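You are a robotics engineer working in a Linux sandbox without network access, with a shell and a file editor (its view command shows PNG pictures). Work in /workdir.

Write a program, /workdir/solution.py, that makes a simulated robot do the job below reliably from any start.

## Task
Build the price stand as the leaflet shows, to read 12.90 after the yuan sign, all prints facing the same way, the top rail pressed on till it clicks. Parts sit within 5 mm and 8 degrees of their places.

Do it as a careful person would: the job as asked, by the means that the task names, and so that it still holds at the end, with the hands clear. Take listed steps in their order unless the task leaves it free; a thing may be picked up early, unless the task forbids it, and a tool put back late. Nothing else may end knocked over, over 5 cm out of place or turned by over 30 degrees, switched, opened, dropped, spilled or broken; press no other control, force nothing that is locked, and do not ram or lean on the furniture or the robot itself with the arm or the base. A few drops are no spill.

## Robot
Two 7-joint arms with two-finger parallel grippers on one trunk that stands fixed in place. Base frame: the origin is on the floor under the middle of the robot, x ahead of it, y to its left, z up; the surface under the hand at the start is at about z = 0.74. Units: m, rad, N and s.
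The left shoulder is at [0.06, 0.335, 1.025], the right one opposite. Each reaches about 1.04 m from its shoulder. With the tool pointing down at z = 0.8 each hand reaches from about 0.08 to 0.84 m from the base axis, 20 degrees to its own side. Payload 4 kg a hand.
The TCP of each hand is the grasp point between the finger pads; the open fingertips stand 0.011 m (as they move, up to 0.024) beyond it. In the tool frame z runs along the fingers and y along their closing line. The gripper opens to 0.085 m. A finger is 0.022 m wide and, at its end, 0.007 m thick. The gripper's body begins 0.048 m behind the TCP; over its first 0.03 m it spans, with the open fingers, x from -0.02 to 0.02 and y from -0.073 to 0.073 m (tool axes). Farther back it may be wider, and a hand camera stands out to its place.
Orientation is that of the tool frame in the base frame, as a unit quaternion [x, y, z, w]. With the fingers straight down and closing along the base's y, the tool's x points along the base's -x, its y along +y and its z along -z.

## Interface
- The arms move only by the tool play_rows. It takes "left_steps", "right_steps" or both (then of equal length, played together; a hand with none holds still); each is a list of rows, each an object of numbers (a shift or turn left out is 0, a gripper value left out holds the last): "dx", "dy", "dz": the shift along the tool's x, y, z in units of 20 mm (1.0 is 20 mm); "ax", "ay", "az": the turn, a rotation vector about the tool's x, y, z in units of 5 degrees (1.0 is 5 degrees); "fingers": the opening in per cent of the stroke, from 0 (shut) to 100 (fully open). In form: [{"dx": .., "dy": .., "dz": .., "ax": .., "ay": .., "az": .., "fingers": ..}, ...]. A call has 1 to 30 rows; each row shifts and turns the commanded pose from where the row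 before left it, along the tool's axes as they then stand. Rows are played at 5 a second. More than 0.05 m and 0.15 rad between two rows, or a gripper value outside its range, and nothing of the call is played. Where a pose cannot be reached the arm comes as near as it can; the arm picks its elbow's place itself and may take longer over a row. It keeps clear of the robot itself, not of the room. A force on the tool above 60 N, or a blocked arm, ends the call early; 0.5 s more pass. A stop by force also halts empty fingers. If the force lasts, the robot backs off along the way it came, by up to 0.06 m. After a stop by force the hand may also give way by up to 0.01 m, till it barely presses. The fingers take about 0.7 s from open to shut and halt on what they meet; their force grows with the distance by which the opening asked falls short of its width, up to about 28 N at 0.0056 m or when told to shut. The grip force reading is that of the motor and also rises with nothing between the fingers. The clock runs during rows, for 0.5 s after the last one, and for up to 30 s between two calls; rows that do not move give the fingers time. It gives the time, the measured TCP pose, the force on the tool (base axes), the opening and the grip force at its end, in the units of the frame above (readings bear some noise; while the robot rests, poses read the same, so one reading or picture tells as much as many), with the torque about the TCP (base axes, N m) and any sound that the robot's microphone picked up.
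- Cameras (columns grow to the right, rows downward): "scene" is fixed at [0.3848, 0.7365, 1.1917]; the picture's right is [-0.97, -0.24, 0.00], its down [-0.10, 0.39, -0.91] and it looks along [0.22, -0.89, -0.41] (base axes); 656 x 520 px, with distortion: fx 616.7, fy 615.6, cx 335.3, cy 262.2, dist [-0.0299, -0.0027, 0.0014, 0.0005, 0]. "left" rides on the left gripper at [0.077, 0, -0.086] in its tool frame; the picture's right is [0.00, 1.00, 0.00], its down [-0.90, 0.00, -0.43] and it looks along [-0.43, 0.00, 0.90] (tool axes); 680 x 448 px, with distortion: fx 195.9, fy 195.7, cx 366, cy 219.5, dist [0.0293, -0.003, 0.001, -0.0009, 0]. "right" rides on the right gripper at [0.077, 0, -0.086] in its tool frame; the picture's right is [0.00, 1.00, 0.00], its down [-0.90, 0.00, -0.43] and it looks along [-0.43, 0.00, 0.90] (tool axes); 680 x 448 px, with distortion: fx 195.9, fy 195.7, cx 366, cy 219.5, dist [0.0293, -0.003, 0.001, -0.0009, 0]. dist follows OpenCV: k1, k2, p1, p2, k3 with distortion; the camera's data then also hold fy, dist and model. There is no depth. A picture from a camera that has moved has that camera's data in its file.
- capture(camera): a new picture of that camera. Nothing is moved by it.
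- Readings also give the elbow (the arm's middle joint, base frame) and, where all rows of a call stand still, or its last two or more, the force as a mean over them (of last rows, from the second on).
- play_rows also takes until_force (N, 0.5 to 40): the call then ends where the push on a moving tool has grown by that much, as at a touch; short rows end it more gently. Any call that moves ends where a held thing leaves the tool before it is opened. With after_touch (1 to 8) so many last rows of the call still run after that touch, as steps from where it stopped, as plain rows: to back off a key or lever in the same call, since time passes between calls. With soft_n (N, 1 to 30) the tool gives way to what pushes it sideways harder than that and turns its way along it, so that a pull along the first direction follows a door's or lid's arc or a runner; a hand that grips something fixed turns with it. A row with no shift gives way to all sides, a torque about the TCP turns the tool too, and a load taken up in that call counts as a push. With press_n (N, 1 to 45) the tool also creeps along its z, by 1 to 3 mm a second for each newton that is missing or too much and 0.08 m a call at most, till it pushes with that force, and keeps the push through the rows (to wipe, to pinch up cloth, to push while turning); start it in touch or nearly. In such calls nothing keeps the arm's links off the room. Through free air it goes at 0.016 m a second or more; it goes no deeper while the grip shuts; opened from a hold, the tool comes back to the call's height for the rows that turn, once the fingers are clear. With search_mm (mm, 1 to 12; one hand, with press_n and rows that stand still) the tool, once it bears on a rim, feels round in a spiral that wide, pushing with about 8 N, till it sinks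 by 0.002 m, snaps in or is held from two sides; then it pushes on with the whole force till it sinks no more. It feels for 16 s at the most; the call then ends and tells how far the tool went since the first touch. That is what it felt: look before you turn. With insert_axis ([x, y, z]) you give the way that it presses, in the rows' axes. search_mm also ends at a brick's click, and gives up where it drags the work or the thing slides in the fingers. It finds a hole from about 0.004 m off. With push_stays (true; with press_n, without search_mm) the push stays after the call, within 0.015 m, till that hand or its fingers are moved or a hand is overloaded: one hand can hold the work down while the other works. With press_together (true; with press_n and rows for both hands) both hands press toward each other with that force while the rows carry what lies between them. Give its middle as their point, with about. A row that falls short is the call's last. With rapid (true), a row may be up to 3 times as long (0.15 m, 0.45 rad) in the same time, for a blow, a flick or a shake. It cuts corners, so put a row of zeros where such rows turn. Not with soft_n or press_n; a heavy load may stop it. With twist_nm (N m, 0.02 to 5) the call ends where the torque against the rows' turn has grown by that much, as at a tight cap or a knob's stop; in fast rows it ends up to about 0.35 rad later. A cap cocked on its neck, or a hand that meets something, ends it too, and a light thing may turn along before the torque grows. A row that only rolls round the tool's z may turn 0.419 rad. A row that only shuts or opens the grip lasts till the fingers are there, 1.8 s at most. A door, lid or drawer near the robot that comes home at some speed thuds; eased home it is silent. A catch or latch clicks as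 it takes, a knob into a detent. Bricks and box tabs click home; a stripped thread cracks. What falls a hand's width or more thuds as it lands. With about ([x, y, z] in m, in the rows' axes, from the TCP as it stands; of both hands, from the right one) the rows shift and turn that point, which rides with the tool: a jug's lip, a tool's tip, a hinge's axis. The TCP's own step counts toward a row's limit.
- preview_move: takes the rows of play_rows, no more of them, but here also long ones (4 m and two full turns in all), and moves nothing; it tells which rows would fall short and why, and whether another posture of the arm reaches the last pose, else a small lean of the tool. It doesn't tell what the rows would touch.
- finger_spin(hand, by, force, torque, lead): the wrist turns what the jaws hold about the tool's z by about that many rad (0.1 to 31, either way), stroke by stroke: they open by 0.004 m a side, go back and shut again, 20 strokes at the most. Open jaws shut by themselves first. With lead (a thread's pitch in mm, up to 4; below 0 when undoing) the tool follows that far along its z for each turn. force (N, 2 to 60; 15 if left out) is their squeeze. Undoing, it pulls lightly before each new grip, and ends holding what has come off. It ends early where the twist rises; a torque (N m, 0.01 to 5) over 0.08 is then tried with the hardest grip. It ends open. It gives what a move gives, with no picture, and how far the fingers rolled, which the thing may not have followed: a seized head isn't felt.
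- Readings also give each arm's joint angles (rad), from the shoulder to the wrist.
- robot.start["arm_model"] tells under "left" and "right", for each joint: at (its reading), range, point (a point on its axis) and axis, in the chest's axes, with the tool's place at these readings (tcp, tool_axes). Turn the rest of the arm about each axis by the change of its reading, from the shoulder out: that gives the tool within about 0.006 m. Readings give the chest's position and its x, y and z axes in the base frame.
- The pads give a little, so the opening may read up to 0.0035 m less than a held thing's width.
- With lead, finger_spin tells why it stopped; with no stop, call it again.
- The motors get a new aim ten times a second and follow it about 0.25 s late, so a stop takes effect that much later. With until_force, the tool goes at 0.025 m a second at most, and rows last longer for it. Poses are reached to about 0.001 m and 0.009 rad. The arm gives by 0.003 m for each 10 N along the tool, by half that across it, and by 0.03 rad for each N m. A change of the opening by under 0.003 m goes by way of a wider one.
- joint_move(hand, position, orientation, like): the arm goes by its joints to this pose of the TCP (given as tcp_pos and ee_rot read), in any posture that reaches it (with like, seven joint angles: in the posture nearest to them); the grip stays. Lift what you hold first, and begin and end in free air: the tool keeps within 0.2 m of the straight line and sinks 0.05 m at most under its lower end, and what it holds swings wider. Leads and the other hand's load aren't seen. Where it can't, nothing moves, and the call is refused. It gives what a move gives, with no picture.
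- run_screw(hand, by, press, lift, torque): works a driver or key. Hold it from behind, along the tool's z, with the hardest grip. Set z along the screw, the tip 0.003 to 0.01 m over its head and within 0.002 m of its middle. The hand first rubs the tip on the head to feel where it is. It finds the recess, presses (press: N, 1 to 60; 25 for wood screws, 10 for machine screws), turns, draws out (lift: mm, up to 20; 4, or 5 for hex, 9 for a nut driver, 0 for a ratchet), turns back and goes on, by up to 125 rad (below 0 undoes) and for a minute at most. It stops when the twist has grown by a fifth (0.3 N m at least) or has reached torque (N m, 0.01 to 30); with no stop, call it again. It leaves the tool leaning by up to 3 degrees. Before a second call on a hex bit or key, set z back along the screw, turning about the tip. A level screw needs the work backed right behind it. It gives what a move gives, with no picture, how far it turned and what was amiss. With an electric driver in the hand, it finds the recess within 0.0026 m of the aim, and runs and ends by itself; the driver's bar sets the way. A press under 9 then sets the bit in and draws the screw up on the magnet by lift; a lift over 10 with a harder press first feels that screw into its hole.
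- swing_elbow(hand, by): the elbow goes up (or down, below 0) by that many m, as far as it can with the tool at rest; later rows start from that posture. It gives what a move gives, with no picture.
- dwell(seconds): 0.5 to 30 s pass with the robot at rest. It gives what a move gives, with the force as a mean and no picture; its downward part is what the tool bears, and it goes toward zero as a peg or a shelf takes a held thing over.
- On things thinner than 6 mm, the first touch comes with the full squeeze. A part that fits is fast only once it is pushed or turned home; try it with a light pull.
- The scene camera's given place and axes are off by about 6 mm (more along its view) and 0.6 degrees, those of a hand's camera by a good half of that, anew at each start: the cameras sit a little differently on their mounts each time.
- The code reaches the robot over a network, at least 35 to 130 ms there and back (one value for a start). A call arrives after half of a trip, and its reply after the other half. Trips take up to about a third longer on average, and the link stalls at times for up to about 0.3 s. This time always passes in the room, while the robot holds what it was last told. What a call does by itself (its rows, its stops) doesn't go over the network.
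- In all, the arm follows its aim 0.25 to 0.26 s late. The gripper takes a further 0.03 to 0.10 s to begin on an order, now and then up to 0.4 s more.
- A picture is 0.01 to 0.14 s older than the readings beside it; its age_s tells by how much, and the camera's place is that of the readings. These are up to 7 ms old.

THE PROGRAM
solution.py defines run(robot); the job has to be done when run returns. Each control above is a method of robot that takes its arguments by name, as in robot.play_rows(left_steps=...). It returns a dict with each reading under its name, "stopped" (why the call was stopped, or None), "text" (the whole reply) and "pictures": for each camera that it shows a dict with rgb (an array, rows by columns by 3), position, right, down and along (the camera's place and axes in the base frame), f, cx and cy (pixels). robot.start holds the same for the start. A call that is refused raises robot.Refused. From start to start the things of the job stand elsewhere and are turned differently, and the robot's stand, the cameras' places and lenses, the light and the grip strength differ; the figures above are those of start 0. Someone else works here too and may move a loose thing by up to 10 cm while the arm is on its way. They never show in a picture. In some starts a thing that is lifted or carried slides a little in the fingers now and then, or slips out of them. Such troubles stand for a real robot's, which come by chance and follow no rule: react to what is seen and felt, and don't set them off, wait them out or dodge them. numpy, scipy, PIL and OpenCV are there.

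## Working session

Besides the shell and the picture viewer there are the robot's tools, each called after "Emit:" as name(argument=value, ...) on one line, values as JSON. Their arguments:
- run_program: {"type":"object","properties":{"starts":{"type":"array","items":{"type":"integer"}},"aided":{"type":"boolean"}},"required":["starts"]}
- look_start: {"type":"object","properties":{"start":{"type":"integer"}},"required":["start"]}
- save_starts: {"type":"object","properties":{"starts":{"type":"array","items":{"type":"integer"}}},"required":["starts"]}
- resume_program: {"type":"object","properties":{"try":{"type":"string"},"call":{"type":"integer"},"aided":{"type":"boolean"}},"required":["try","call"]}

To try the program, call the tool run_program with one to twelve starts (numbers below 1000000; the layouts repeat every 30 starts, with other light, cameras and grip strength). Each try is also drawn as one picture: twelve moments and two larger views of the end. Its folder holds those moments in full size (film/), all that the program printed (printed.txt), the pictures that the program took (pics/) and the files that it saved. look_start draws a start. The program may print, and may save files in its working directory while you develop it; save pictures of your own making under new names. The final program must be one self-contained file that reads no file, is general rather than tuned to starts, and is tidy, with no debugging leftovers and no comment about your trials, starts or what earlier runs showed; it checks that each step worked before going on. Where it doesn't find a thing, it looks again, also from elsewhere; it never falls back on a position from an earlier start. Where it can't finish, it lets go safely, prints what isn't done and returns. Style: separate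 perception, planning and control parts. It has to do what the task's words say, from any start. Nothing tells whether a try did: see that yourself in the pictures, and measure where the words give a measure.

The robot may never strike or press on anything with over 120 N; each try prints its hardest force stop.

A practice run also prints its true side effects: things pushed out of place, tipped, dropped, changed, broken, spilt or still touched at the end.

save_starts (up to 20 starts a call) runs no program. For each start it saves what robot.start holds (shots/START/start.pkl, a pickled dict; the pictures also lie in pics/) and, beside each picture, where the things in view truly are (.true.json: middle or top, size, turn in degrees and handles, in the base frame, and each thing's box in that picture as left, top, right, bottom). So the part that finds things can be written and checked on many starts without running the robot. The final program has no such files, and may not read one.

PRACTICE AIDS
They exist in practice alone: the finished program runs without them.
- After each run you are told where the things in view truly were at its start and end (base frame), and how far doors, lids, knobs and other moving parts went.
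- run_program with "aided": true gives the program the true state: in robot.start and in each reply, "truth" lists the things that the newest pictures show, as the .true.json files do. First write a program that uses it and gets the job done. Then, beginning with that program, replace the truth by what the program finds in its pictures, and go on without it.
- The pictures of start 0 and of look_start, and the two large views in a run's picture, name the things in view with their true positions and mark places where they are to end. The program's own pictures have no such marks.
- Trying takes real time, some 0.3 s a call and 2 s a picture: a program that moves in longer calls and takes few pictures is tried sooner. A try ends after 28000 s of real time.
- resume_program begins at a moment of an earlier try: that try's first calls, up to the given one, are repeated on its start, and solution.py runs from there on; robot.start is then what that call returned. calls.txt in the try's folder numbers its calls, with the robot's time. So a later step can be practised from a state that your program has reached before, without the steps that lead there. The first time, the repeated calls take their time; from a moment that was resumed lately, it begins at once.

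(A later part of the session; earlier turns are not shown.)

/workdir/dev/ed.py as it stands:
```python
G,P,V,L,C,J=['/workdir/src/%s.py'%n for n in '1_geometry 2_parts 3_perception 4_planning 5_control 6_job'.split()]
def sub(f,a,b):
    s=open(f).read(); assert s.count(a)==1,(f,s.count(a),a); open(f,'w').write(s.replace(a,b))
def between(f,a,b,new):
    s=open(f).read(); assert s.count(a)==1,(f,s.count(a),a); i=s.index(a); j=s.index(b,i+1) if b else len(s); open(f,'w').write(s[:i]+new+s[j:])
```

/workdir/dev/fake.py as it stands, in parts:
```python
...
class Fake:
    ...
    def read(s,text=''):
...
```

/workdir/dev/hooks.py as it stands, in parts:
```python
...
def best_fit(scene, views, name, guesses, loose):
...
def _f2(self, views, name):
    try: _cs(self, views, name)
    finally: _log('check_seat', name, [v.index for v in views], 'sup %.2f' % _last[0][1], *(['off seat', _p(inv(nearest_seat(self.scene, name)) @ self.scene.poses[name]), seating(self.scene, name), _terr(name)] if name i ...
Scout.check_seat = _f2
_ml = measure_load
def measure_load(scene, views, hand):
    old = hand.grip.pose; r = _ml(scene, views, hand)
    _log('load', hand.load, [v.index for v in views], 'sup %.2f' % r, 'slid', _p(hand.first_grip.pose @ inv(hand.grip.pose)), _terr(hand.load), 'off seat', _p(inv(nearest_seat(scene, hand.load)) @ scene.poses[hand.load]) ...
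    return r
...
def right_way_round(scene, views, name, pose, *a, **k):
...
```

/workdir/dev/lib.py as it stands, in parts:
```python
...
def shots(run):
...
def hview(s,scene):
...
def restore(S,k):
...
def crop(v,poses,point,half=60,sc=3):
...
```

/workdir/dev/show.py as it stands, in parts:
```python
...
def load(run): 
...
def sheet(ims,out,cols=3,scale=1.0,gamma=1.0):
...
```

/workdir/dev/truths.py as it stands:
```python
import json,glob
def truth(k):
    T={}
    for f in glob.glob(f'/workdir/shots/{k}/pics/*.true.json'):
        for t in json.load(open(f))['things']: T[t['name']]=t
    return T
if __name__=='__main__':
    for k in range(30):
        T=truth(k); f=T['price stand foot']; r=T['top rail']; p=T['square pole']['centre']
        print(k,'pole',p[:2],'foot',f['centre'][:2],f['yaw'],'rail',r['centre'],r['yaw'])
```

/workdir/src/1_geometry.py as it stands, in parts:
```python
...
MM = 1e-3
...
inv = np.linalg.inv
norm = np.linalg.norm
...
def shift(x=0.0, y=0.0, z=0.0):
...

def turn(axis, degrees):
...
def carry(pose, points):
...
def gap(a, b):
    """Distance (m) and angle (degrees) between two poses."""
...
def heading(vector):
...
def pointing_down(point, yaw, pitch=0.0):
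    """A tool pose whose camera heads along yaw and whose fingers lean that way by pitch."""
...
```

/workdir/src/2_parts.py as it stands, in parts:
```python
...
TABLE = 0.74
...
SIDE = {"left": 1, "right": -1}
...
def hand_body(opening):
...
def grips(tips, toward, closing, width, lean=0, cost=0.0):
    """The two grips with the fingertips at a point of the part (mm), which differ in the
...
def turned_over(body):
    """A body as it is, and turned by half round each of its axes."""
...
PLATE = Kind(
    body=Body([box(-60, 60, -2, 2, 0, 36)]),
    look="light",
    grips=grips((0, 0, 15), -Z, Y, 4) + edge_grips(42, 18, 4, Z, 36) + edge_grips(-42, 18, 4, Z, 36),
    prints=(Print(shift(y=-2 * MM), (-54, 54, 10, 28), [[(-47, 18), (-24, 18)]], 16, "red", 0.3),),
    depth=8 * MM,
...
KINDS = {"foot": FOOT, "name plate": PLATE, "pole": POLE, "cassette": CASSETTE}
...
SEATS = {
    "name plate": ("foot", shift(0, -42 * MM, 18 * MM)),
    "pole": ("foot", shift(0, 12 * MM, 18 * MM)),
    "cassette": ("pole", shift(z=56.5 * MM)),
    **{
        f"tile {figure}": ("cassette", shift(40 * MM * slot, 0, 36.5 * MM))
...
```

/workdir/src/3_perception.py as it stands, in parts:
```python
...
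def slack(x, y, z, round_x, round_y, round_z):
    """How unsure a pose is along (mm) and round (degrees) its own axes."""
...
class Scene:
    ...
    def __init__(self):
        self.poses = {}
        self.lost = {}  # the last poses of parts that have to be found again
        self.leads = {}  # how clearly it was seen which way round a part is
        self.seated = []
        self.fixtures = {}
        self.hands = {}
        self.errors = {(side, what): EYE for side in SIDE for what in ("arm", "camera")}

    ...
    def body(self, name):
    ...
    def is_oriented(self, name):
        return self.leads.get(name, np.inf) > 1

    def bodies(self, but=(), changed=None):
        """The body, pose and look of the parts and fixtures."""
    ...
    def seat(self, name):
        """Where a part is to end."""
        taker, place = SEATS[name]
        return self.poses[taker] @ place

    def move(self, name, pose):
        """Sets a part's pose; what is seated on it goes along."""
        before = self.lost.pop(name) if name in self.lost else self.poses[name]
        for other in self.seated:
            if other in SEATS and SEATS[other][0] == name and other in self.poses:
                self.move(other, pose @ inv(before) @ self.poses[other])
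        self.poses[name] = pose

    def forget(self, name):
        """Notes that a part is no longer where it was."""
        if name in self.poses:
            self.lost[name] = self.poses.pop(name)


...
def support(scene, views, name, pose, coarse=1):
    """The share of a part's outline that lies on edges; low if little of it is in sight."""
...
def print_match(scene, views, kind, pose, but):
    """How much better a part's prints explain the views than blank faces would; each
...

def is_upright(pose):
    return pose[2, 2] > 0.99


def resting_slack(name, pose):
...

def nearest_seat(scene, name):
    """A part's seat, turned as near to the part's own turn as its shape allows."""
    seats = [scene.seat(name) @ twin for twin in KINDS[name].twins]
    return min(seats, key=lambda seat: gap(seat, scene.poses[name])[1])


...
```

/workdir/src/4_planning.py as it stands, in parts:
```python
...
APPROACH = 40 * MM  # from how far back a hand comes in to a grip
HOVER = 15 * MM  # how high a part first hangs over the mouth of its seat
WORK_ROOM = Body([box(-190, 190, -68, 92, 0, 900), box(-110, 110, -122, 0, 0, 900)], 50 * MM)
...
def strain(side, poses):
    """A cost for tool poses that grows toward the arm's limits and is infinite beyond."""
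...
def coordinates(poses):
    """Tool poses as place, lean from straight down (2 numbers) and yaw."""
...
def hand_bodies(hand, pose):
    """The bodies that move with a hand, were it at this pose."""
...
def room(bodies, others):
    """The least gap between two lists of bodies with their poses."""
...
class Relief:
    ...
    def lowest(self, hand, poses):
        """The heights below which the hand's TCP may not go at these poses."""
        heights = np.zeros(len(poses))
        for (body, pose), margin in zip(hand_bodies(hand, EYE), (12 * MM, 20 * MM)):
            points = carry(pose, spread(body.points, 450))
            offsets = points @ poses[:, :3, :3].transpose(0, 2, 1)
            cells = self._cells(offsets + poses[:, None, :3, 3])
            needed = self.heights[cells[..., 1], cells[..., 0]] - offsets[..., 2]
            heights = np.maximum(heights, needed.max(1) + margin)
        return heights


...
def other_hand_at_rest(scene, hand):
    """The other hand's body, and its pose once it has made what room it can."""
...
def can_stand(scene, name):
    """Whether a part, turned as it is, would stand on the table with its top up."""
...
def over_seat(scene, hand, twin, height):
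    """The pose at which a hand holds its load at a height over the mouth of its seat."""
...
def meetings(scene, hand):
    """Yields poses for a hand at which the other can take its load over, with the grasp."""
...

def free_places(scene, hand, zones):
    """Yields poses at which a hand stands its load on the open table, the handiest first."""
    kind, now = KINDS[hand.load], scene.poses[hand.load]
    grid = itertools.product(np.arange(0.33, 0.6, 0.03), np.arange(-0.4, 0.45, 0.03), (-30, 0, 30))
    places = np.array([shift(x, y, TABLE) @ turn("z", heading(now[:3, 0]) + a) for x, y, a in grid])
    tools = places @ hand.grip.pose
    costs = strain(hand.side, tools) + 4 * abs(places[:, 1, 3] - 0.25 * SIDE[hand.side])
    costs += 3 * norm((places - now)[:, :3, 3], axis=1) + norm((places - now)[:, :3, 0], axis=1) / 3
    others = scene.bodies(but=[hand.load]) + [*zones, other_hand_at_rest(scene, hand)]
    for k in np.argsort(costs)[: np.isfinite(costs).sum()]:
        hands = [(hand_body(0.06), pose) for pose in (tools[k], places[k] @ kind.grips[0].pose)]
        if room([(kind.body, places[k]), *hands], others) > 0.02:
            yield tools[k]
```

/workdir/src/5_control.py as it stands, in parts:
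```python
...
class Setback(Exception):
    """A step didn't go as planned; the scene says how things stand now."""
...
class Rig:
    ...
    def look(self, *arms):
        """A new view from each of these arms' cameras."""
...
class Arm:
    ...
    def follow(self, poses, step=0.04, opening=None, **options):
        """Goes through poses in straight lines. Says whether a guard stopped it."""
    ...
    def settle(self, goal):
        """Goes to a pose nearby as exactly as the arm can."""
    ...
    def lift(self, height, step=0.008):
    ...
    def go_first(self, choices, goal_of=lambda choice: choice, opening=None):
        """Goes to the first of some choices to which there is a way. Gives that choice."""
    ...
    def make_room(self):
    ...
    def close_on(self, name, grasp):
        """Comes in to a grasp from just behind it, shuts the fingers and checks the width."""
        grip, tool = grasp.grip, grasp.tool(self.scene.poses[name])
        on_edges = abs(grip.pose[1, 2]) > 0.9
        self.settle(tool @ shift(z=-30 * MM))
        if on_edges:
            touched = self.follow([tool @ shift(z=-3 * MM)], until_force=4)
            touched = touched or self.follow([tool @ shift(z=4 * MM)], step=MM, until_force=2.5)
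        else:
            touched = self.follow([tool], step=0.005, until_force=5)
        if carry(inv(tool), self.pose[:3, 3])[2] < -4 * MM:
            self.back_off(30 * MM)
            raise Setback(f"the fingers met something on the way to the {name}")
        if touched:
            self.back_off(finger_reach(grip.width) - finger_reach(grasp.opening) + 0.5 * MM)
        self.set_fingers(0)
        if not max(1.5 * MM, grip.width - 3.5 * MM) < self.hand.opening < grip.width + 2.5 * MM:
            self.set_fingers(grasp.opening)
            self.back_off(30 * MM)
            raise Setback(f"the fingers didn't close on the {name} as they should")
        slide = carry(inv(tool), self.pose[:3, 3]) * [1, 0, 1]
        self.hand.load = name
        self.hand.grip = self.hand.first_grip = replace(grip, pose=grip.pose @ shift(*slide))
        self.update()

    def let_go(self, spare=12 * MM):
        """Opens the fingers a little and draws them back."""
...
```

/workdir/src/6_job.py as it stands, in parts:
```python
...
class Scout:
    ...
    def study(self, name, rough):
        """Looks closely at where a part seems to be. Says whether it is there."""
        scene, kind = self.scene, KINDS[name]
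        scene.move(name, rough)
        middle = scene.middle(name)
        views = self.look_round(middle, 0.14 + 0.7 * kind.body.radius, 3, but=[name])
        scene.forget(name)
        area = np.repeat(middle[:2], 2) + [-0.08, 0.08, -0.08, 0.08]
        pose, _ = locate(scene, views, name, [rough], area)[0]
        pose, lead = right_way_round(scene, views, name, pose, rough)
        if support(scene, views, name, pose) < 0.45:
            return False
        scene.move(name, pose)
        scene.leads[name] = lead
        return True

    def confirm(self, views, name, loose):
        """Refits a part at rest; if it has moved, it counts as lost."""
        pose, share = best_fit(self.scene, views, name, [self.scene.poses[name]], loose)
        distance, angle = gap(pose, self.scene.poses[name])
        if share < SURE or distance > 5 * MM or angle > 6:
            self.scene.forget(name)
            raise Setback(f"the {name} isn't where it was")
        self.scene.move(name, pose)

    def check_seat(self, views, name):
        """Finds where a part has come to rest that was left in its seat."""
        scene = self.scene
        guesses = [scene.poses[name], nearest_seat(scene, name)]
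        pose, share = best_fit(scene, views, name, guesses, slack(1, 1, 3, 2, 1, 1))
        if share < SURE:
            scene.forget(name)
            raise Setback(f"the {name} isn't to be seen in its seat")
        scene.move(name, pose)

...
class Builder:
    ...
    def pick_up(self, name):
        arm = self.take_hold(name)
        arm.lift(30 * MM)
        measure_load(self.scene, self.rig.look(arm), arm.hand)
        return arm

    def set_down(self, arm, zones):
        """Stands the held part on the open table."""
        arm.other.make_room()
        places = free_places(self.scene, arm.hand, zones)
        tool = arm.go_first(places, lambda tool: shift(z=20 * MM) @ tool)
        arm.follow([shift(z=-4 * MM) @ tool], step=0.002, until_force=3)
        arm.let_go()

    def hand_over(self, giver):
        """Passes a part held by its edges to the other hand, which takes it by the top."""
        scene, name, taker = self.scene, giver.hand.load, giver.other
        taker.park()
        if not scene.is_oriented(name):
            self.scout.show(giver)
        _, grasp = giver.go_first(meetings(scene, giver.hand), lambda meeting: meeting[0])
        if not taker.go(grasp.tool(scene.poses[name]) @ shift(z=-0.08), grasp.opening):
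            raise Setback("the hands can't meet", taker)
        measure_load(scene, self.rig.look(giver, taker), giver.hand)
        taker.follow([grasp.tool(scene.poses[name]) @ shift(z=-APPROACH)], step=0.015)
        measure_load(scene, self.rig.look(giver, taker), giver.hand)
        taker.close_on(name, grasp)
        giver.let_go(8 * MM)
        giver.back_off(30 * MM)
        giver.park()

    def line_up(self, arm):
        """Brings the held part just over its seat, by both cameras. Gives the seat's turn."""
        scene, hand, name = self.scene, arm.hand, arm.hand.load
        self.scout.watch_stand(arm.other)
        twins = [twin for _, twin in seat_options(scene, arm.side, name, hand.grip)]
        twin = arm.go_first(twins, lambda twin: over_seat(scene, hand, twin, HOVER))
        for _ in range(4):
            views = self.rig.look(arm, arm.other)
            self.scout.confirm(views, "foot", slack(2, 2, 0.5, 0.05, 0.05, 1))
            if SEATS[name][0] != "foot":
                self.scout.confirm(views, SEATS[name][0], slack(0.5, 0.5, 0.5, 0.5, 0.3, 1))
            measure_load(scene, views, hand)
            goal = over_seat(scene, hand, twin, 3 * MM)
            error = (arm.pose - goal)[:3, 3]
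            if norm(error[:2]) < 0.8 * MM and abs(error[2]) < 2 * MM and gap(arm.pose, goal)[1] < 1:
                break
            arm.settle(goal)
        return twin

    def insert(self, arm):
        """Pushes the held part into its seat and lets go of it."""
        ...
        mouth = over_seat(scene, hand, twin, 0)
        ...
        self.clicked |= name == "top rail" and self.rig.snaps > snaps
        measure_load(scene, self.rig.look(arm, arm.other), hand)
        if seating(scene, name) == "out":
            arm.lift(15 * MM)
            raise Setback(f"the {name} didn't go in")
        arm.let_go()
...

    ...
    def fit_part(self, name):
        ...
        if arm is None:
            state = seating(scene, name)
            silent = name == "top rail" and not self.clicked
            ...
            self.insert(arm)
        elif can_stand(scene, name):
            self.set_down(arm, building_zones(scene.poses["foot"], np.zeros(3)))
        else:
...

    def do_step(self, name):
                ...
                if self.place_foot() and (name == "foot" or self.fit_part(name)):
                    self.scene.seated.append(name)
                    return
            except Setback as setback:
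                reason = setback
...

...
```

```bash
cd /workdir && sed -n '/do_step  top rail/,$p' runs/019_start245/log.txt | cut -c1-200; echo; sed -n '/do_step  tile 0/,/do_step  top rail/p' runs/019_start245/log.txt | cut -c1-200 | head -50
```

```text
 670.9  do_step  top rail
 670.9    take_hold  top rail
 674.1      go right [ 626. -194.  922.   26.   15. -120.] j67 [88. 55.] ey -0.3813
 678.4      go left [636. 208. 812.  -0.   1.  86.] j67 [59. 89.] ey 0.2446
 678.4      confirm top rail [168] sup 0.79 moved (-0.1 -0.1 0.8|-0.0 0.0 -0.0) ERR [-1.6 -0.9  1.2] 179.7
 678.4      close_on left top rail grasp(left w20 o40 (0.0 0.0 25.9|180.0 0.0 180.0))
 681.3        . play_ left {'until_force': 5} [635.7 208.2 772.6] 0.0398 [0.3, 0.4, -0.5]  []
 683.8    load top rail [169] sup 0.90 slid (0.2 -0.3 -2.0|0.1 1.1 0.0) ERR [-1.6 -0.2 -1. ] 179.9 off seat 
 683.8    insert  left
 687.9      go left [450. -36. 959.   2.   0.  97.] j67 [73. 47.] ey 0.137
 687.9      confirm foot [170, 171] sup 0.78 moved (1.5 -0.6 0.2|-0.0 0.0 0.2) ERR [-2.2  0.2  0.7] -0.4
 687.9      confirm cassette [170, 171] sup 0.75 moved (-0.9 0.1 -1.1|-0.2 0.2 0.2) ERR [-1.8  0.1  1.9] 0.0
 687.9      load top rail [170, 171] sup 0.81 slid (0.6 -0.1 0.4|0.6 -0.2 -0.0) ERR [-1.9  0.8  2.2] -179.6 off seat (0.3 -0.6 24.3|1.0 -1.6 -0.6)
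 690.7      confirm foot [172, 173] sup 0.80 moved (0.1 0.3 -0.0|-0.0 0.0 -0.0) ERR [-2.4  0.3  0.7] -0.4
 690.7      confirm cassette [172, 173] sup 0.82 moved (-0.2 0.0 -0.4|-0.0 0.1 0.1) ERR [-2.1  0.1  1.4] 0.1
 690.7      load top rail [172, 173] sup 0.65 slid (0.8 -0.1 0.6|0.3 -0.1 -0.0) ERR [-1.4  0.3  1.4] 179.9 off seat (0.4 -0.8 11.0|-0.3 -0.3 -0.1)
 693.2      . play_ left {'until_force': 4} [449.4 -34.6 934.4] 0.0197 [0.2, 0.0, -0.3]  []
 695.8      . play_ left {'press_n': 15.0} [450.6 -34.7 932.7] 0.0197 [0.2, 1.0, 14.9]  ['heard: snap']
 695.8      load top rail [174, 175] sup 0.78 slid (0.6 -0.2 0.5|0.4 -0.3 0.1) ERR [-1.4  0.2  1.5] -179.9 off seat (-0.8 -0.5 0.1|0.9 -0.1 0.0)
 699.0      check_seat top rail [176, 177] sup 0.81 off seat (0.1 0.2 0.2|3.4 0.3 -0.0) home ERR [-1.6  0.1  1.6] -180.0
 699.0  do_step  star
 699.0    take_hold  star
 703.5      go left [555. 180. 917. -26.  15. 150.] j67 [84. 44.] ey 0.2832
 710.7      go right [ 702. -296.  855.   -0.    2.   90.] j67 [ 75. -84.] ey -0.2676
 710.7      confirm star [178] sup 0.55 moved (-0.6 -1.4 0.0|0.0 -0.0 0.3) ERR [-2.5 -0.8  0.4] 0.1
 710.7      close_on right star grasp(right w4 o24 (0.0 0.0 68.3|180.0 0.0 0.0))
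 713.5        . play_ right {'until_force': 5} [ 698.9 -296.6  814.5] 0.024 [-0.8, -0.8, 0.6]  []
 716.1    load star [179] sup 0.68 slid (2.6 -0.1 -0.4|0.2 1.4 -0.3) ERR [-2.2 -3.6 15.5] 0.2 off seat 
 716.1    insert  right
 724.6      go right [ 456.  -36. 1016.    1.    3.  -83.] j67 [80. 53.] ey -0.2654
 724.6      confirm foot [180, 181] sup 0.73 moved (-0.5 0.5 -0.1|-0.0 -0.0 -0.1) ERR [-2.8 -0.3  0.6] -0.5
 724.6      confirm top rail [180, 181] sup 0.84 moved (-0.3 -0.4 0.6|-0.3 0.0 0.0) ERR [-1.7 -0.7  2.1] 180.0
 724.6      load star [180, 181] sup 0.81 slid (1.0 -0.0 -13.6|-0.0 -0.2 0.1) ERR [-1.7  0.1  2.1] 0.5 off seat (-0.5 0.0 13.0|0.2 -1.8 0.6)
 726.2      confirm foot [182, 183] sup 0.73 moved (0.2 -0.1 -0.1|-0.0 -0.0 0.0) ERR [-2.8 -0.1  0.5] -0.5
 726.2      confirm top rail [182, 183] sup 0.87 moved (-0.1 -0.1 0.1|-0.3 0.0 -0.0) ERR [-1.5 -0.6  2.1] 180.0
 726.2      load star [182, 183] sup 0.80 slid (0.9 -0.0 -13.7|-0.1 -0.3 0.2) ERR [-1.6 -0.1  2.6] 0.1 off seat (0.0 -0.5 15.5|-0.1 -0.1 0.1)
 728.5      . play_ right {'until_force': 4} [ 455.1  -32.8 1009.4] 0.0035 [0.1, 0.6, -0.8]  []
 731.3      . play_ right {'press_n': 5.0} [ 455.4  -32.  1002.5] 0.0035 [-0.6, 0.0, 3.9]  []
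 731.3      load star [184, 185] sup 0.81 slid (0.9 -0.1 -13.5|0.0 -0.1 0.4) ERR [-1.8 -0.7  2.4] 0.2 off seat (0.2 -0.8 0.3|0.3 0.3 0.2)
 734.4      check_seat star [186, 187] sup 0.84 off seat (0.5 -0.7 0.5|0.4 -0.1 0.1) home ERR [-0.8  0.3  2.6] 0.1
 734.4  stand_down 
 738.0    go left [ 360.  370. 1000.    0.   -0.   90.] j67 [64. 99.] ey 0.3327
 741.0    go right [ 360. -370. 1000.   -0.   -0.  -90.] j67 [65. 97.] ey -0.342

 525.4  do_step  tile 0
 525.4    take_hold  tile 0
 532.3      go right [ 624. -191.  855.    0.   -0.   91.] j67 [ 65. -88.] ey -0.1885
 532.3      confirm tile 0 [142] sup 0.58 moved (0.1 -1.3 0.0|0.0 -0.0 -0.3) ERR [-2.6 -1.  -0.3] 0.5
 532.3      close_on right tile 0 grasp(right w5 o25 (0.0 0.0 69.3|180.0 0.0 0.0))
 536.1        . play_ right {'until_force': 5} [ 622.7 -191.6  815.2] 0.0247 [-0.4, 1.0, -0.7]  []
 540.2    find_again  tile 0
 541.2      . play_ right {} [ 622.5 -190.7  845.4] 0.0 [0.8, 0.0, 0.9]  ['stopped in row 1 (right hand): the held thing left the tool; the commanded pose is now the measured one']
 541.2      go FAILED right (481.9 -235.6 907.9|180.0 0.0 -60.0) at (622.5 -190.7 845.4|-179.9 -0.1 -89.7) [0.487, 0.857, 0.482, 1.281, -0.403, 1.1, -1.531]
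 544.1      go right [ 482. -236.  908.    0.    0.  120.] j67 [ 54. -61.] ey -0.2428
 546.7      go right [591. -47. 908.   0.   0. 180.] j67 [ 72. -25.] ey -0.1784
 546.7      NO WAY left [546. -69. 911.   8. -13.  30.]
 551.6      go right [ 360. -370. 1000.   -0.   -0.  -90.] j67 [63. 97.] ey -0.3419
 558.3      go left [546. -69. 911.   8. -13.  30.] j67 [71. 93.] ey 0.1292
 558.3      study  tile 0 (623.9 -189.7 746.3|-1.2 -0.8 90.3)
 558.3        NO WAY right [ 724. -189.  828.   -0.   -0.  -60.]
 566.5        go left [ 360.  370. 1000.    0.   -0.   90.] j67 [64. 98.] ey 0.3352
 570.0        go right [ 724. -189.  828.   -0.   -0.  -60.] j67 [ 77. 101.] ey -0.2997
 572.7        go right [ 603. -259.  865.  -26.  -15.  -30.] j67 [55. 96.] ey -0.2475
 579.4        go right [ 589. -278.  839.    0.   15.  180.] j67 [78. -1.] ey -0.2827
 579.4        way round tile 0 [146, 147, 148] (623.3 -189.3 808.7|-179.4 0.7 90.4) lead 0.1 sup 0.66
 579.4    take_hold  tile 0
 579.4      SETBACK there is no free grip on the tile 0
 583.4    find_again  tile 0
 586.1      go right [ 591. -334.  908.    0.    0.  180.] j67 [63.  5.] ey -0.3138
 588.8      go right [ 524.  -81.  908.   -0.    0. -150.] j67 [63.  1.] ey -0.2163
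 596.9      go right [ 520. -151.  939.   36.  -21.   30.] j67 [ 44. -87.] ey -0.3032
 596.9      study  tile 0 (622.6 -189.9 747.3|-0.6 0.0 -90.0)
 603.7        go right [ 675. -103.  829.    0.    0.  120.] j67 [ 73. -71.] ey -0.1656
 606.0        go right [ 543. -155.  850.   13.    8.   90.] j67 [ 63. -81.] ey -0.2222
 612.7        go right [ 538. -161.  847.  -26.   15. -120.] j67 [90. 26.] ey -0.1766
 612.7        way round tile 0 [152, 153, 154] (622.8 -190.5 745.7|0.3 -0.0 -90.2) lead 0.0 sup 0.78
 612.7    study  tile 0 (622.8 -190.5 745.7|0.3 -0.0 -90.2)
 617.4      go right [ 549. -131.  839.   -8.   13. -150.] j67 [77.  5.] ey -0.2121
 619.5      go right [ 588. -279.  839.    0.   15.  180.] j67 [78. -3.] ey -0.3013
 626.1      go right [ 603. -259.  864.  -26.  -15.  -30.] j67 [57. 93.] ey -0.2646
 626.1      way round tile 0 [155, 156, 157] (620.2 -189.4 746.7|-3.1 0.2 -91.8) lead 0.4 sup 0.61
 626.1    take_hold  tile 0
 632.5      go left [523. 200. 874. -42.   0. 150.] j67 [60. 74.] ey 0.3769
 641.9      go right [ 626. -190.  856.    0.    3.   88.] j67 [ 70. -92.] ey -0.1973
 641.9      confirm tile 0 [158] sup 0.59 moved (0.7 -1.1 0.0|0.1 -0.0 1.6) ERR [-4.3 -1.2  0.7] -0.1
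 641.9      close_on right tile 0 grasp(right w5 o25 (0.0 0.0 69.3|180.0 0.0 0.0))
 645.9        . play_ right {'until_force': 5} [ 622.6 -190.8  815.5] 0.0248 [0.8, -0.9, 0.5]  []
 648.4    load tile 0 [159] sup 0.55 slid (0.0 -0.2 -0.5|0.5 0.4 -0.3) ERR [-2.4 -0.9  0. ] -0.2 off seat 
 648.4    insert  right
 657.0      go right [441.  43. 983.   2.  -0. -83.] j67 [73. 44.] ey -0.2089
 657.0      confirm foot [160, 161] sup 0.74 moved (-0.6 0.4 -0.0|-0.0 -0.0 -0.2) ERR [-2.6 -1.1  0.5] -0.6
 657.0      confirm cassette [160, 161] sup 0.77 moved (0.7 0.2 -0.3|0.0 0.5 0.2) ERR [-2.  -0.8  1.7] -0.4
 657.0      load tile 0 [160, 161] sup 0.64 slid (0.9 0.1 2.9|-0.1 -0.2 -0.5) ERR [-2.2  0.3  3.5] -0.8 off seat (-0.1 -0.1 60.9|-0.5 -0.9 -0.5)
 660.6      confirm foot [162, 163] sup 0.74 moved (-0.2 -0.0 -0.1|-0.0 -0.0 -0.1) ERR [-2.6 -1.3  0.5] -0.7
```

```bash
cd /workdir && tail -70 runs/019_start241/log.txt | cut -c1-180
```

```text
 303.8      confirm foot [65, 66] sup 0.77 moved (-0.1 -1.1 0.2|0.0 -0.0 -0.1) ERR [-0.2 -0.4  0.2] -0.5
 303.8      confirm cassette [65, 66] sup 0.71 moved (1.0 0.0 0.0|-0.0 0.2 0.1) ERR [0.4 0.4 0.4] -0.3
 303.8      load tile 1 [65, 66] sup 0.45 slid (8.0 -0.0 8.6|0.3 0.8 0.7) ERR [ 1.2  4.5 11.6] 1.4 off seat (29.3 -0.9 65.3|0.0 -29.6 0.8)
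 307.2      confirm foot [67, 68] sup 0.75 moved (0.3 1.0 -0.1|0.0 -0.0 0.0) ERR [0.2 0.5 0.1] -0.5
 307.2      confirm cassette [67, 68] sup 0.64 moved (-0.2 -0.1 0.2|0.1 -0.0 0.1) ERR [1.1 4.1 0.5] -0.3
 307.2      load tile 1 [67, 68] sup 0.50 slid (-15.3 0.3 11.5|0.5 30.8 1.0) ERR [-0.4  1.4  6.6] 1.0 off seat (-23.9 1.4 48.3|0.3 29.9 -0.0)
 311.6      confirm foot [69, 70] sup 0.75 moved (-0.1 -0.1 0.2|0.0 -0.0 0.1) ERR [0.1 0.4 0.3] -0.4
 311.6      confirm cassette [69, 70] sup 0.72 moved (-0.3 0.4 -0.1|-0.1 -0.2 -0.2) ERR [0.4 1.7 0.5] -0.4
 311.6      load tile 1 [69, 70] sup 0.38 slid (-16.0 0.4 14.2|1.6 39.5 2.3) ERR [-0.1  1.3  8.3] 1.8 off seat (-1.1 -0.7 47.3|0.4 8.7 1.1)
 315.2      . play_ right {'until_force': 4} [439.4 -39.8 946.4] 0.005 [0.5, -0.1, 0.8]  []
 317.0      . play_ right {'press_n': 5} [439.1 -39.9 945.7] 0.005 [0.0, -1.3, 4.7]  []
 333.7      . play_ right {'press_n': 5.0, 'search_mm': 4} [440.8 -38.7 945.4] 0.005 [-1.5, -4.2, 5.0]  ['the right tool went since the first touch: [0.0016, 0.0014, 0.0]']
 338.3      . play_ right {'press_n': 5.0} [440.6 -40.5 944.8] 0.005 [-1.5, -2.0, 4.2]  []
 338.3      load tile 1 [71, 72] sup 0.47 slid (2.0 0.8 9.1|1.6 21.1 2.4) ERR [ 1.1  7.6 13.3] 2.1 off seat (16.9 -1.1 47.5|-0.1 -18.5 1.6)
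 340.2      SETBACK the tile 1 didn't go in
 341.7    insert  right
 345.1      go right [ 439.  -41.  965.   21.   -5. -103.] j67 [42. 49.] ey -0.3298
 345.1      confirm foot [73, 74] sup 0.81 moved (-0.2 -0.3 0.0|0.0 -0.0 0.0) ERR [-0.1  0.1  0.3] -0.4
 345.1      confirm cassette [73, 74] sup 0.72 moved (0.1 -0.2 -0.6|0.0 0.3 -0.0) ERR [0.4 0.6 1. ] -0.4
 345.1      load tile 1 [73, 74] sup 0.63 slid (-14.1 0.4 13.1|2.3 38.4 3.2) ERR [0.9 4.1 7.3] 2.0 off seat (-15.4 1.8 55.7|0.5 16.9 0.3)
 348.3      confirm foot [75, 76] sup 0.78 moved (0.1 -0.4 0.2|0.0 -0.0 -0.1) ERR [-0.1 -0.3  0.5] -0.5
 348.3      confirm cassette [75, 76] sup 0.73 moved (0.5 0.1 -0.1|-0.0 0.1 0.1) ERR [0.5 0.7 1.1] -0.3
 348.3      load tile 1 [75, 76] sup 0.47 slid (-34.0 0.8 25.2|10.5 67.8 11.0) ERR [-1.6 -4.9  1.6] 4.7 off seat (-24.0 1.3 41.6|2.1 29.9 1.9)
 350.8      . play_ right {} [435.3 -38.4 947.1] 0.005 [-0.8, -2.0, 7.2]  ['the right upper arm leant on something, up to 63 N', 'stopped in row 4 (right hand): the arm was blocked
 350.8      SETBACK the right arm was stopped: stopped in row 4 (right hand): the arm was blocked (upper arm on something outside); the commanded pose is now the measured one
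 352.4    . dwell right {} [434.7 -38.2 947.5] 0.005 [-0.2, -1.2, -0.7]  ['the right upper arm leant on something, up to 44 N']
 352.4    free_itself right
 353.6      . play_ right {} [434.4 -40.3 987.4] 0.005 [0.0, 0.1, -0.5]  ['the right upper arm leant on something, up to 16 N']
 356.2      go right [ 360. -370. 1000.   -0.   -0.  -90.] j67 [64. 89.] ey -0.3814
 358.9    hand_over  right
 363.5      go left [ 360.  370. 1000.    0.   -0.   90.] j67 [64. 96.] ey 0.348
 363.5      SETBACK the right hand finds no way
 365.2    free_itself right
 366.0    hand_over  right
 366.0      SETBACK the right hand finds no way
 367.6    free_itself right
 368.4    hand_over  right
 368.4      SETBACK the right hand finds no way
 370.2    free_itself right
 371.0    hand_over  right
 371.0      SETBACK the right hand finds no way
 372.6    free_itself right
 373.4    hand_over  right
 373.4      SETBACK the right hand finds no way
 375.0    free_itself right
 375.8    hand_over  right
 375.8      SETBACK the right hand finds no way
 377.4    free_itself right
 378.2    hand_over  right
 378.2      SETBACK the right hand finds no way
 379.8    free_itself right
 380.6    hand_over  right
 380.6      SETBACK the right hand finds no way
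 382.2    free_itself right
 382.9    hand_over  right
 382.9      SETBACK the right hand finds no way
 384.6    free_itself right
 385.4    hand_over  right
 385.4      SETBACK the right hand finds no way
 387.0    free_itself right
 387.8    hand_over  right
 387.8      SETBACK the right hand finds no way
 389.4    free_itself right
 390.1    hand_over  right
 390.1      SETBACK the right hand finds no way
 391.8    free_itself right
 392.6    SETBACK tile 1: the right hand finds no way
 392.6  stand_down 
 392.6    set_down  right 
 392.6      SETBACK the right hand finds no way
```

```bash
cd /workdir && python3 dev/truths.py | cut -c1-190 | head -34; cat > dev/t24.py <<'E'
exec(open('/workdir/dev/lib.py').read())
ims=[]
for st,ks in ((245,(0,4,14,15,16,20)),(241,(0,4,14,15,16,11))):
  S=shots(st)
  for k in ks:
    sc=restore(S,max(k,10)); v=hview(S[k],sc); n='name plate'
    p=sc.poses[n]; mid=carry(p,KINDS[n].body.middle)
    print(st,k,[round(print_match(sc,[v],PLATE,p@f,n),2) for f in turned_over(PLATE.body)])
    ims.append(crop(v,{},mid,72,2))
sheet(ims,'/workdir/v/a.png',6,1)
E
python3 dev/t24.py
```

```text
0 pole [0.555, 0.07] foot [0.728, -0.066] -85.0 rail [0.66, 0.201, 0.758] 69.0
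1 pole [0.555, 0.17] foot [0.625, 0.008] -11.0 rail [0.633, 0.303, 0.758] -73.0
2 pole [0.605, 0.17] foot [0.494, -0.031] 86.0 rail [0.581, 0.099, 0.752] -175.0
3 pole [0.555, 0.12] foot [0.68, -0.033] -108.0 rail [0.443, -0.051, 0.752] 90.0
4 pole [0.555, 0.17] foot [0.623, 0.017] -86.0 rail [0.446, 0.035, 0.752] -104.0
5 pole [0.555, 0.12] foot [0.576, -0.038] 97.0 rail [0.637, 0.209, 0.758] -94.0
6 pole [0.605, 0.12] foot [0.499, -0.036] 75.0 rail [0.507, 0.303, 0.752] -83.0
7 pole [0.605, 0.17] foot [0.621, -0.014] 155.0 rail [0.664, 0.29, 0.758] -86.0
8 pole [0.605, 0.17] foot [0.525, 0.021] -74.0 rail [0.503, 0.34, 0.752] 82.0
9 pole [0.555, 0.17] foot [0.421, 0.019] 144.0 rail [0.649, 0.084, 0.756] 91.0
10 pole [0.555, 0.17] foot [0.543, -0.027] -176.0 rail [0.729, 0.038, 0.752] -54.0
11 pole [0.605, 0.12] foot [0.625, -0.051] 75.0 rail [0.697, 0.263, 0.758] 70.0
12 pole [0.555, 0.07] foot [0.43, -0.141] 123.0 rail [0.868, 0.252, 0.752] -79.0
13 pole [0.555, 0.17] foot [0.524, 0.03] -102.0 rail [0.652, 0.041, 0.755] -76.0
14 pole [0.605, 0.12] foot [0.549, -0.03] -138.0 rail [0.717, -0.032, 0.752] -71.0
15 pole [0.605, 0.12] foot [0.581, -0.031] -23.0 rail [0.711, 0.273, 0.758] -108.0
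16 pole [0.555, 0.17] foot [0.588, 0.022] -4.0 rail [0.645, 0.26, 0.758] -90.0
17 pole [0.605, 0.17] foot [0.667, 0.002] -43.0 rail [0.708, 0.279, 0.758] -108.0
18 pole [0.555, 0.17] foot [0.523, 0.008] 163.0 rail [0.684, 0.3, 0.758] -93.0
19 pole [0.555, 0.12] foot [0.561, -0.034] -113.0 rail [0.663, 0.24, 0.758] 105.0
20 pole [0.555, 0.17] foot [0.497, 0.021] 146.0 rail [0.379, 0.284, 0.752] -59.0
21 pole [0.555, 0.12] foot [0.689, -0.03] -105.0 rail [0.643, 0.256, 0.758] -91.0
22 pole [0.555, 0.17] foot [0.467, 0.006] -18.0 rail [0.627, 0.119, 0.757] 96.0
23 pole [0.605, 0.17] foot [0.56, 0.006] 18.0 rail [0.443, 0.231, 0.752] -62.0
24 pole [0.555, 0.17] foot [0.582, -0.004] -175.0 rail [0.648, 0.257, 0.758] -95.0
25 pole [0.555, 0.17] foot [0.502, -0.008] 147.0 rail [0.634, 0.286, 0.758] 77.0
26 pole [0.555, 0.17] foot [0.684, 0.003] 155.0 rail [0.442, 0.187, 0.752] 80.0
27 pole [0.605, 0.12] foot [0.669, -0.012] 0.0 rail [0.735, 0.243, 0.758] 95.0
28 pole [0.555, 0.17] foot [0.568, 0.017] 27.0 rail [0.38, 0.233, 0.752] -107.0
29 pole [0.555, 0.17] foot [0.692, 0.011] -33.0 rail [0.397, 0.108, 0.752] -120.0
245 0 [np.float64(0.65), 0.0, np.float64(-0.22), 0.0]
245 4 [0.0, 0.0, 0.0, 0.0]
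245 14 [np.float64(0.34), 0.0, np.float64(-0.21), 0.0]
245 15 [0.0, np.float64(-0.15), 0.0, np.float64(-0.15)]
245 16 [0.0, np.float64(-0.15), 0.0, np.float64(-0.14)]
245 20 [np.float64(-0.04), 0.0, np.float64(-0.05), 0.0]
241 0 [np.float64(0.61), 0.0, np.float64(-0.22), 0.0]
241 4 [0.0, 0.0, 0.0, 0.0]
241 14 [0.0, 0.0, 0.0, 0.0]
241 15 [np.float64(0.18), 0.0, np.float64(-0.1), 0.0]
241 16 [0.0, np.float64(-0.26), 0.0, np.float64(-0.22)]
241 11 [0.0, 0.0, 0.0, 0.0]Traceback (most recent call last):
  File "/workdir/dev/t24.py", line 10, in <module>
    sheet(ims,'/workdir/v/a.png',6,1)
    ~~~~~^^^^^^^^^^^^^^^^^^^^^^^^^^^^
  File "/workdir/dev/show.py", line 6, in sheet
    ims=[cv2.resize(i,None,fx=scale,fy=scale,interpolation=cv2.INTER_CUBIC if scale>1 else cv2.INTER_AREA) for i in ims]
         ~~~~~~~~~~^^^^^^^^^^^^^^^^^^^^^^^^^^^^^^^^^^^^^^^^^^^^^^^^^^^^^^^^^^^^^^^^^^^^^^^^^^^^^^^^^^^^^^^
cv2.error: OpenCV(4.12.0) /io/opencv/modules/imgproc/src/resize.cpp:4208: error: (-215:Assertion failed) !ssize.empty() in function 'resize'
```

```bash
cd /workdir && cat dev/truths.py; python3 - <<'E'
import glob,json,collections
d=collections.defaultdict(set)
for f in glob.glob('/workdir/shots/*/pics/*.true.json'):
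    j=json.load(open(f)); L=j if isinstance(j,list) else j.get('things',j)
    for t in L:
        if 'foot' not in t['name'] and 'rail' not in t['name']: d[t['name']].add(round(t['yaw']/10)*10)
print(dict(d))
E
```

```text
import json,glob
def truth(k):
    T={}
    for f in glob.glob(f'/workdir/shots/{k}/pics/*.true.json'):
        for t in json.load(open(f))['things']: T[t['name']]=t
    return T
if __name__=='__main__':
    for k in range(30):
        T=truth(k); f=T['price stand foot']; r=T['top rail']; p=T['square pole']['centre']
        print(k,'pole',p[:2],'foot',f['centre'][:2],f['yaw'],'rail',r['centre'],r['yaw'])
{'square pole': {-90}, 'figure cassette': {-90}, 'yuan sign tile': {-90}, 'figure one tile': {-90}, 'figure two tile': {-90}, 'figure nine tile': {-90}, 'figure nought tile': {-90}, 'sale star': {-90}, 'name plate': {-90}, 'figure five tile': {-90}, 'figure seven tile': {-90}, 'cup price ticket': {-180}, 'shelf divider': {0}, 'price stand leaflet': {-100, -90}}
```

```bash
cd /workdir && cat > /tmp/e2.py <<'E'
exec(open('/workdir/dev/ed.py').read())
# scene
sub(V,'''        self.leads = {}  # how clearly it was seen which way round a part is
''','''        self.rests = {}  # the poses in which parts stood before they were gripped
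        self.leads = {}  # how clearly it was seen which way round a part is
''')
sub(V,"np.inf) > 1\n","np.inf) > 0.4\n")
between(V,'    def move(self, name, pose):','    def forget(','''    def nearest_seat(self, name, pose):
        """A part's seat, turned as near to a pose as the part's shape allows."""
        seats = [self.seat(name) @ twin for twin in KINDS[name].twins]
        return min(seats, key=lambda seat: gap(seat, pose)[1])

    def seating(self, name):
        """Whether a part is "home" in its seat, stands "high" in it, or is "out" of it."""
        pose = self.aligned(name, self.poses[name])
        error = carry(inv(self.seat(name)), pose[:3, 3])
        if norm(error[:2]) > 4 * MM or gap(self.seat(name), pose)[1] > 8 or error[2] < -5 * MM:
            return "out"
        if error[2] < 3.5 * MM:
            return "home"
        return "high" if error[2] < KINDS[name].depth - 2.5 * MM else "out"

    def aligned(self, name, pose):
        """The same place of a part, in the axes that are most like those of its seat."""
        return pose @ inv(self.nearest_seat(name, pose)) @ self.seat(name)

    def move(self, name, pose):
        """Sets a part's pose; what is seated on it goes along."""
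        before = self.lost.pop(name) if name in self.lost else self.poses[name]
        if name in self.seated and name in SEATS:
            pose, before = self.aligned(name, pose), self.aligned(name, before)
        self.poses[name] = pose
        for other in self.seated:
            if other in SEATS and SEATS[other][0] == name and other in self.poses:
                self.move(other, pose @ inv(before) @ self.poses[other])

''')
between(V,'def nearest_seat(scene, name):',None,'')
s=open(V).read().rstrip()+'\n'; open(V,'w').write(s+'\n\n')
sub(V,'''        taker, place = SEATS[name]
        return self.poses[taker] @ place
''','''        taker, place = SEATS[name]
        return (self.lost | self.poses)[taker] @ place
''')
sub(V,'''def is_upright(pose):''','''def unmoved(scene, views, name, pose):
    """If a part found at a pose just stands where it was gripped, that pose, turned as it
    was; else None."""
    rest, middle = scene.rests.get(name), KINDS[name].body.middle
    if rest is None or not scene.is_oriented(name):
        return None
    again, share = best_fit(scene, views, name, [rest], resting_slack(name, rest))
    near = norm(carry(again, middle) - carry(pose, middle)) < 8 * MM and gap(again, rest)[1] < 10
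    return again if near and share > support(scene, views, name, pose) - 0.1 else None


def is_upright(pose):''')
# planning
sub(L,'HOVER = 15 * MM','HOVER = 25 * MM')
sub(L,'(12 * MM, 20 * MM)','(12 * MM, HOVER)')
between(L,'def free_places(',None,'''def free_places(scene, hand, zones):
    """Yields poses at which a hand puts its load on the open table, the handiest first."""
    kind, now = KINDS[hand.load], scene.poses[hand.load]
    if can_stand(scene, hand.load):
        tool = turn("z", heading(now[:3, 0])) @ hand.grip.pose
    else:
        tool = pointing_down((0, 0, 0), np.degrees(coordinates(hand.pose)[5]))
    lowest = min(carry(pose, body.corners)[..., 2].min() for body, pose in hand_bodies(hand, tool))
    grid = itertools.product(np.arange(0.33, 0.6, 0.03), np.arange(-0.4, 0.45, 0.03), (-30, 0, 30))
    tools = np.array([shift(x, y, TABLE - lowest) @ turn("z", a) @ tool for x, y, a in grid])
    places = tools @ inv(hand.grip.pose)
    costs = strain(hand.side, tools) + 4 * abs(places[:, 1, 3] - 0.25 * SIDE[hand.side])
    costs += 3 * norm((places - now)[:, :3, 3], axis=1) + norm((places - now)[:, :3, 0], axis=1) / 3
    others = scene.bodies(but=[hand.load]) + [*zones, other_hand_at_rest(scene, hand)]
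    for k in np.argsort(costs)[: np.isfinite(costs).sum()]:
        hands = [(hand_body(0.06), pose) for pose in (tools[k], places[k] @ kind.grips[0].pose)]
        if room([(kind.body, places[k]), *hands], others) > 0.02:
            yield tools[k]


''')
# control
sub(C,'''        self.hand.load = name
''','''        self.hand.load, self.scene.rests[name] = name, self.scene.poses[name]
''')
# job
between(J,'        pose, lead = right_way_round(scene, views, name, pose, rough)','    def confirm(','''        same, lead = unmoved(scene, views, name, pose), np.inf
        pose, lead = right_way_round(scene, views, name, pose, rough) if same is None else (same, lead)
        if support(scene, views, name, pose) < 0.5:
            return False
        scene.move(name, pose)
        scene.leads[name] = lead
        return True

''')
sub(J,"nearest_seat(scene, name)]","scene.nearest_seat(name, scene.poses[name])]")
sub(J,'''        arm.lift(30 * MM)
        measure_load(self.scene, self.rig.look(arm), arm.hand)
''','''        arm.lift(30 * MM)
''')
between(J,'    def set_down(','    def hand_over(','''    def set_down(self, arm, zones):
        """Puts the held part on the open table."""
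        name, stands = arm.hand.load, can_stand(self.scene, arm.hand.load)
        arm.other.make_room()
        places = free_places(self.scene, arm.hand, zones)
        tool = arm.go_first(places, lambda tool: shift(z=HOVER) @ tool)
        arm.follow([shift(z=-4 * MM) @ tool], step=0.002, until_force=3)
        arm.let_go()
        if not stands:
            self.scene.forget(name)

''')
between(J,'        for _ in range(4):\n            views = self.rig.look(arm, arm.other)','        return twin','''        for attempt in range(4):
            views = self.rig.look(arm, arm.other)
            self.scout.confirm(views, "foot", slack(2, 2, 0.5, 0.05, 0.05, 1))
            if SEATS[name][0] != "foot":
                self.scout.confirm(views, SEATS[name][0], slack(0.5, 0.5, 0.5, 0.5, 0.3, 1))
            measure_load(scene, views, hand, anew=attempt == 0)
            goal = over_seat(scene, hand, twin, 5 * MM)
            error, angle = (arm.pose - goal)[:3, 3], gap(arm.pose, goal)[1]
            if angle > 7:
                raise Setback(f"the {name} has turned in the fingers")
            if norm(error[:2]) < 0.8 * MM and abs(error[2]) < 3 * MM and angle < 1:
                break
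            arm.settle(goal)
''')
sub(J,'''        measure_load(scene, self.rig.look(arm, arm.other), hand)
        if seating(scene, name) == "out":
            arm.lift(15 * MM)
''','''        if scene.seating(name) == "out":
            measure_load(scene, self.rig.look(arm, arm.other), hand, anew=False)
        if scene.seating(name) == "out":
            arm.lift(15 * MM)
''')
sub(J,"state = seating(scene, name)","state = scene.seating(name)")
sub(J,'''        elif can_stand(scene, name):
            self.set_down(''','''        elif can_stand(scene, name) or not any(meetings(scene, arm.hand)):
            self.set_down(''')
sub(J,'''                    self.scene.seated.append(name)
''','''                    self.scene.seated.append(name)
                    self.scene.move(name, self.scene.poses[name])
''')
H='/workdir/dev/hooks.py'
s=open(H).read()
s=s.replace("nearest_seat(self.scene, name)","self.scene.nearest_seat(name, self.scene.poses[name])").replace("seating(self.scene, name)","self.scene.seating(name)").replace("nearest_seat(scene, hand.load)","scene.nearest_seat(hand.load, scene.poses[hand.load])")
s=s.replace("def measure_load(scene, views, hand):","def measure_load(scene, views, hand, **k):").replace("_ml(scene, views, hand)","_ml(scene, views, hand, **k)")
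open(H,'w').write(s)
E
python3 /tmp/e2.py; cat dev/dry.py dev/fake.py | head -150
```

```text
# kinematic dry run of the whole job with perfect perception
exec(open('/workdir/dev/lib.py').read()); exec(open('/workdir/dev/fake.py').read())
from truths import truth
BASE={'pole':(.555,.17),'name plate':(.555,.29),'cassette':(.74,.26),'tile 9':(.55,-.14),'tile 5':(.55,-.2),'tile yuan':(.55,-.26),'tile 0':(.625,-.14),'tile 2':(.625,-.2),'tile 7':(.625,-.26),'tile 1':(.7,-.14),'star':(.7005,-.245)}
def layout(k):
    T=truth(k); d=np.array(T['square pole']['centre'][:2])-BASE['pole']
    P={n:shift(*(d+xy),RACK)@turn('z',-90) for n,xy in BASE.items()}
    P['foot']=tpose(T['price stand foot']); P['top rail']=tpose(T['top rail']); return P
LOG=[]
def dry(k,hook=None):
    LOG.clear(); rob=Fake(); b=Builder(rob); sc=b.scene; P=layout(k)
    def stock(): sc.poses=dict(P); _add_fixtures(sc); sc.fixtures['leaflet']=leaflet_body(-220,220),shift(P['cassette'][0,3]+(0 if k==2 else .06),P['cassette'][1,3]-(.36 if k==2 else .27),TABLE); hook and hook(b,'stock')
    b.scout.find_everything=lambda:(b.scout.survey(False),stock())
    b.rig.look=lambda *a:[type('V',(),{'pose':x.pose@MOUNT}) for x in a]
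    b.scout.confirm=lambda *a:None
    def cs(v,n): hook and hook(b,n)
    b.scout.check_seat=cs
    globals()['measure_load']=lambda *a:1
    globals()['right_way_round']=lambda s,v,n,p,*a,**k:(p,5)
    globals()['locate']=lambda s,v,n,g,a:[(g[0],1)]
    globals()['support']=lambda *a:1
    co=Arm.close_on
    for a in b.arms.values():
        def close(n,g,a=a): rob.held=lambda h:g.grip.width; LOG.append('%s:%s%d/%d'%(n,a.side[0],g.grip.width*1000,lean_of(g.tool(sc.poses[n])))); co(a,n,g)
        a.close_on=close
        def press(f,r,a=a,**k):
            if a.hand.load:
                d=sc.poses[a.hand.load][2,3]-nearest_seat(sc,a.hand.load)[2,3]; a.follow([shift(z=-d)@a.pose],.005); b.clicked=True
        a.press=press
    init=Setback.__init__
    def ini(s,r,st=None): LOG.append('!!'+r); init(s,r,st)
    Setback.__init__=ini; t=time.time()
    try: b.build(); ok=True
    except Setback as e: ok=False
    b.stand_down(); Setback.__init__=init
    return ok,rob,b,time.time()-t
if __name__=='__main__':
  for k in map(int,sys.argv[1:]):
    ok,rob,b,t=dry(k)
    print(k,ok,'clock %.0f cpu %.0f elbow-wall %.2f'%(rob.t,t,rob.min_elbow-(layout(k)['pole'][1,3]-.75)),' '.join(l for l in LOG if not (l.startswith('tile') and l.endswith('r5/0')) and l not in('name plate:l4/0','pole:l16/0','star:r4/0'))[:400],flush=True)
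# kinematic stand-in for the robot (no contacts, no pictures)
START=pickle.load(open('/workdir/shots/0/start.pkl','rb'))
class FChain:
    def __init__(s,m):
        s.at=np.array(m['at']); s.axis=unit(np.array(m['axis'])); s.point=np.array(m['point'])+[0,0,1.0247]; s.range=np.array(m['range'])
        U,_,W=np.linalg.svd(np.array(m['tool_axes']).T); s.tool=frame(U@W,np.array(m['tcp'])+[0,0,1.0247])
    def fk(s,q):
        T=EYE; A=[];Pn=[]
        R=Rotation.from_rotvec(s.axis*(q-s.at)[:,None]).as_matrix()
        for k in range(7):
            A.append(T[:3,:3]@s.axis[k]); Pn.append(carry(T,s.point[k])); T=T@frame(R[k],s.point[k]-R[k]@s.point[k])
        T=T@s.tool; A=np.array(A);Pn=np.array(Pn)
        return T,np.r_[np.cross(A,T[:3,3]-Pn).T,A.T],Pn[3]
    def ik(s,q,goal,n=3,w=np.ones(7)):
        for _ in range(n):
            T,J,_=s.fk(q); e=np.r_[goal[:3,3]-T[:3,3],Rotation.from_matrix(goal[:3,:3]@T[:3,:3].T).as_rotvec()]
            Jw=J*w; q=np.clip(q+w*(Jw.T@np.linalg.solve(Jw@Jw.T+1e-5*np.eye(6),e)),*s.range.T)
        return q
class Fake:
    class Refused(Exception): pass
    def __init__(s):
        s.ch={h:FChain(START['arm_model'][h]) for h in SIDE}; s.q={h:s.ch[h].at.copy() for h in SIDE}; s.aim={h:s.ch[h].tool for h in SIDE}; s.w={h:.085 for h in SIDE}; s.t=0; s.min_elbow=0; s.held=lambda h:0; s.start=s.read()
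    def read(s,text=''):
        r={'stopped':None,'text':text,'clock':s.t,'arm_model':START['arm_model'],'chest axes':np.eye(3),'chest position':[0,0,1.0247]}
        for h in SIDE:
            T,_,e=s.ch[h].fk(s.q[h]); r|={h+'_tcp_pos':T[:3,3],h+'_ee_rot':Rotation.from_matrix(T[:3,:3]).as_quat(),h+'_gripper_width':s.w[h],h+'_joint angles':s.q[h].copy(),h+'_elbow':e.round(3),h+'_wrist_force':[0,0,0]}
        return r
    def play_rows(s,left_steps=None,right_steps=None,**k):
        for h,rows in (('left',left_steps),('right',right_steps)):
            for r in rows or []:
                st=np.array([r.get(x,0) for x in ROW_KEYS])*ROW_UNITS; assert norm(st[:3])<=.05 and norm(st[3:])<=.15
                if st.any():
                    s.q[h]=s.ch[h].ik(s.q[h],s.aim[h]@twist(st/2),1); s.aim[h]=s.aim[h]@twist(st); s.q[h]=s.ch[h].ik(s.q[h],s.aim[h],2)
                    T,_,e=s.ch[h].fk(s.q[h]); s.min_elbow=min(s.min_elbow,e[1])
                    if gap(T,s.aim[h])[0]>.005 or gap(T,s.aim[h])[1]>2: s.aim[h]=T; return s.read(h+' hand out of reach')
                if 'fingers' in r: s.w[h]=r['fingers']*STROKE/100 or s.held(h)
                s.t+=.2
        s.t+=.6; return s.read()
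    def joint_move(s,hand,position,orientation,like):
        s.aim[hand]=frame(Rotation.from_quat(orientation).as_matrix(),position); q=np.array(like,float)
        for _ in range(30): q=q+np.clip(s.ch[hand].ik(q,s.aim[hand],1)-q,-.2,.2)
        s.q[hand]=q; return s.read()
    def swing_elbow(s,hand,by):
        c=s.ch[hand]; z=c.fk(s.q[hand])[2][2]
        for _ in range(60):
            T,J,e=c.fk(s.q[hand]); n=np.linalg.svd(J)[2][-1]*.02
            q=max((s.q[hand]+n,s.q[hand]-n),key=lambda q:c.fk(q)[2][2]); q=c.ik(q,s.aim[hand],1)
            if c.fk(q)[2][2]<=e[2] or e[2]>z+by: break
            s.q[hand]=q
        return s.read()
    def dwell(s,seconds): return s.read()
```

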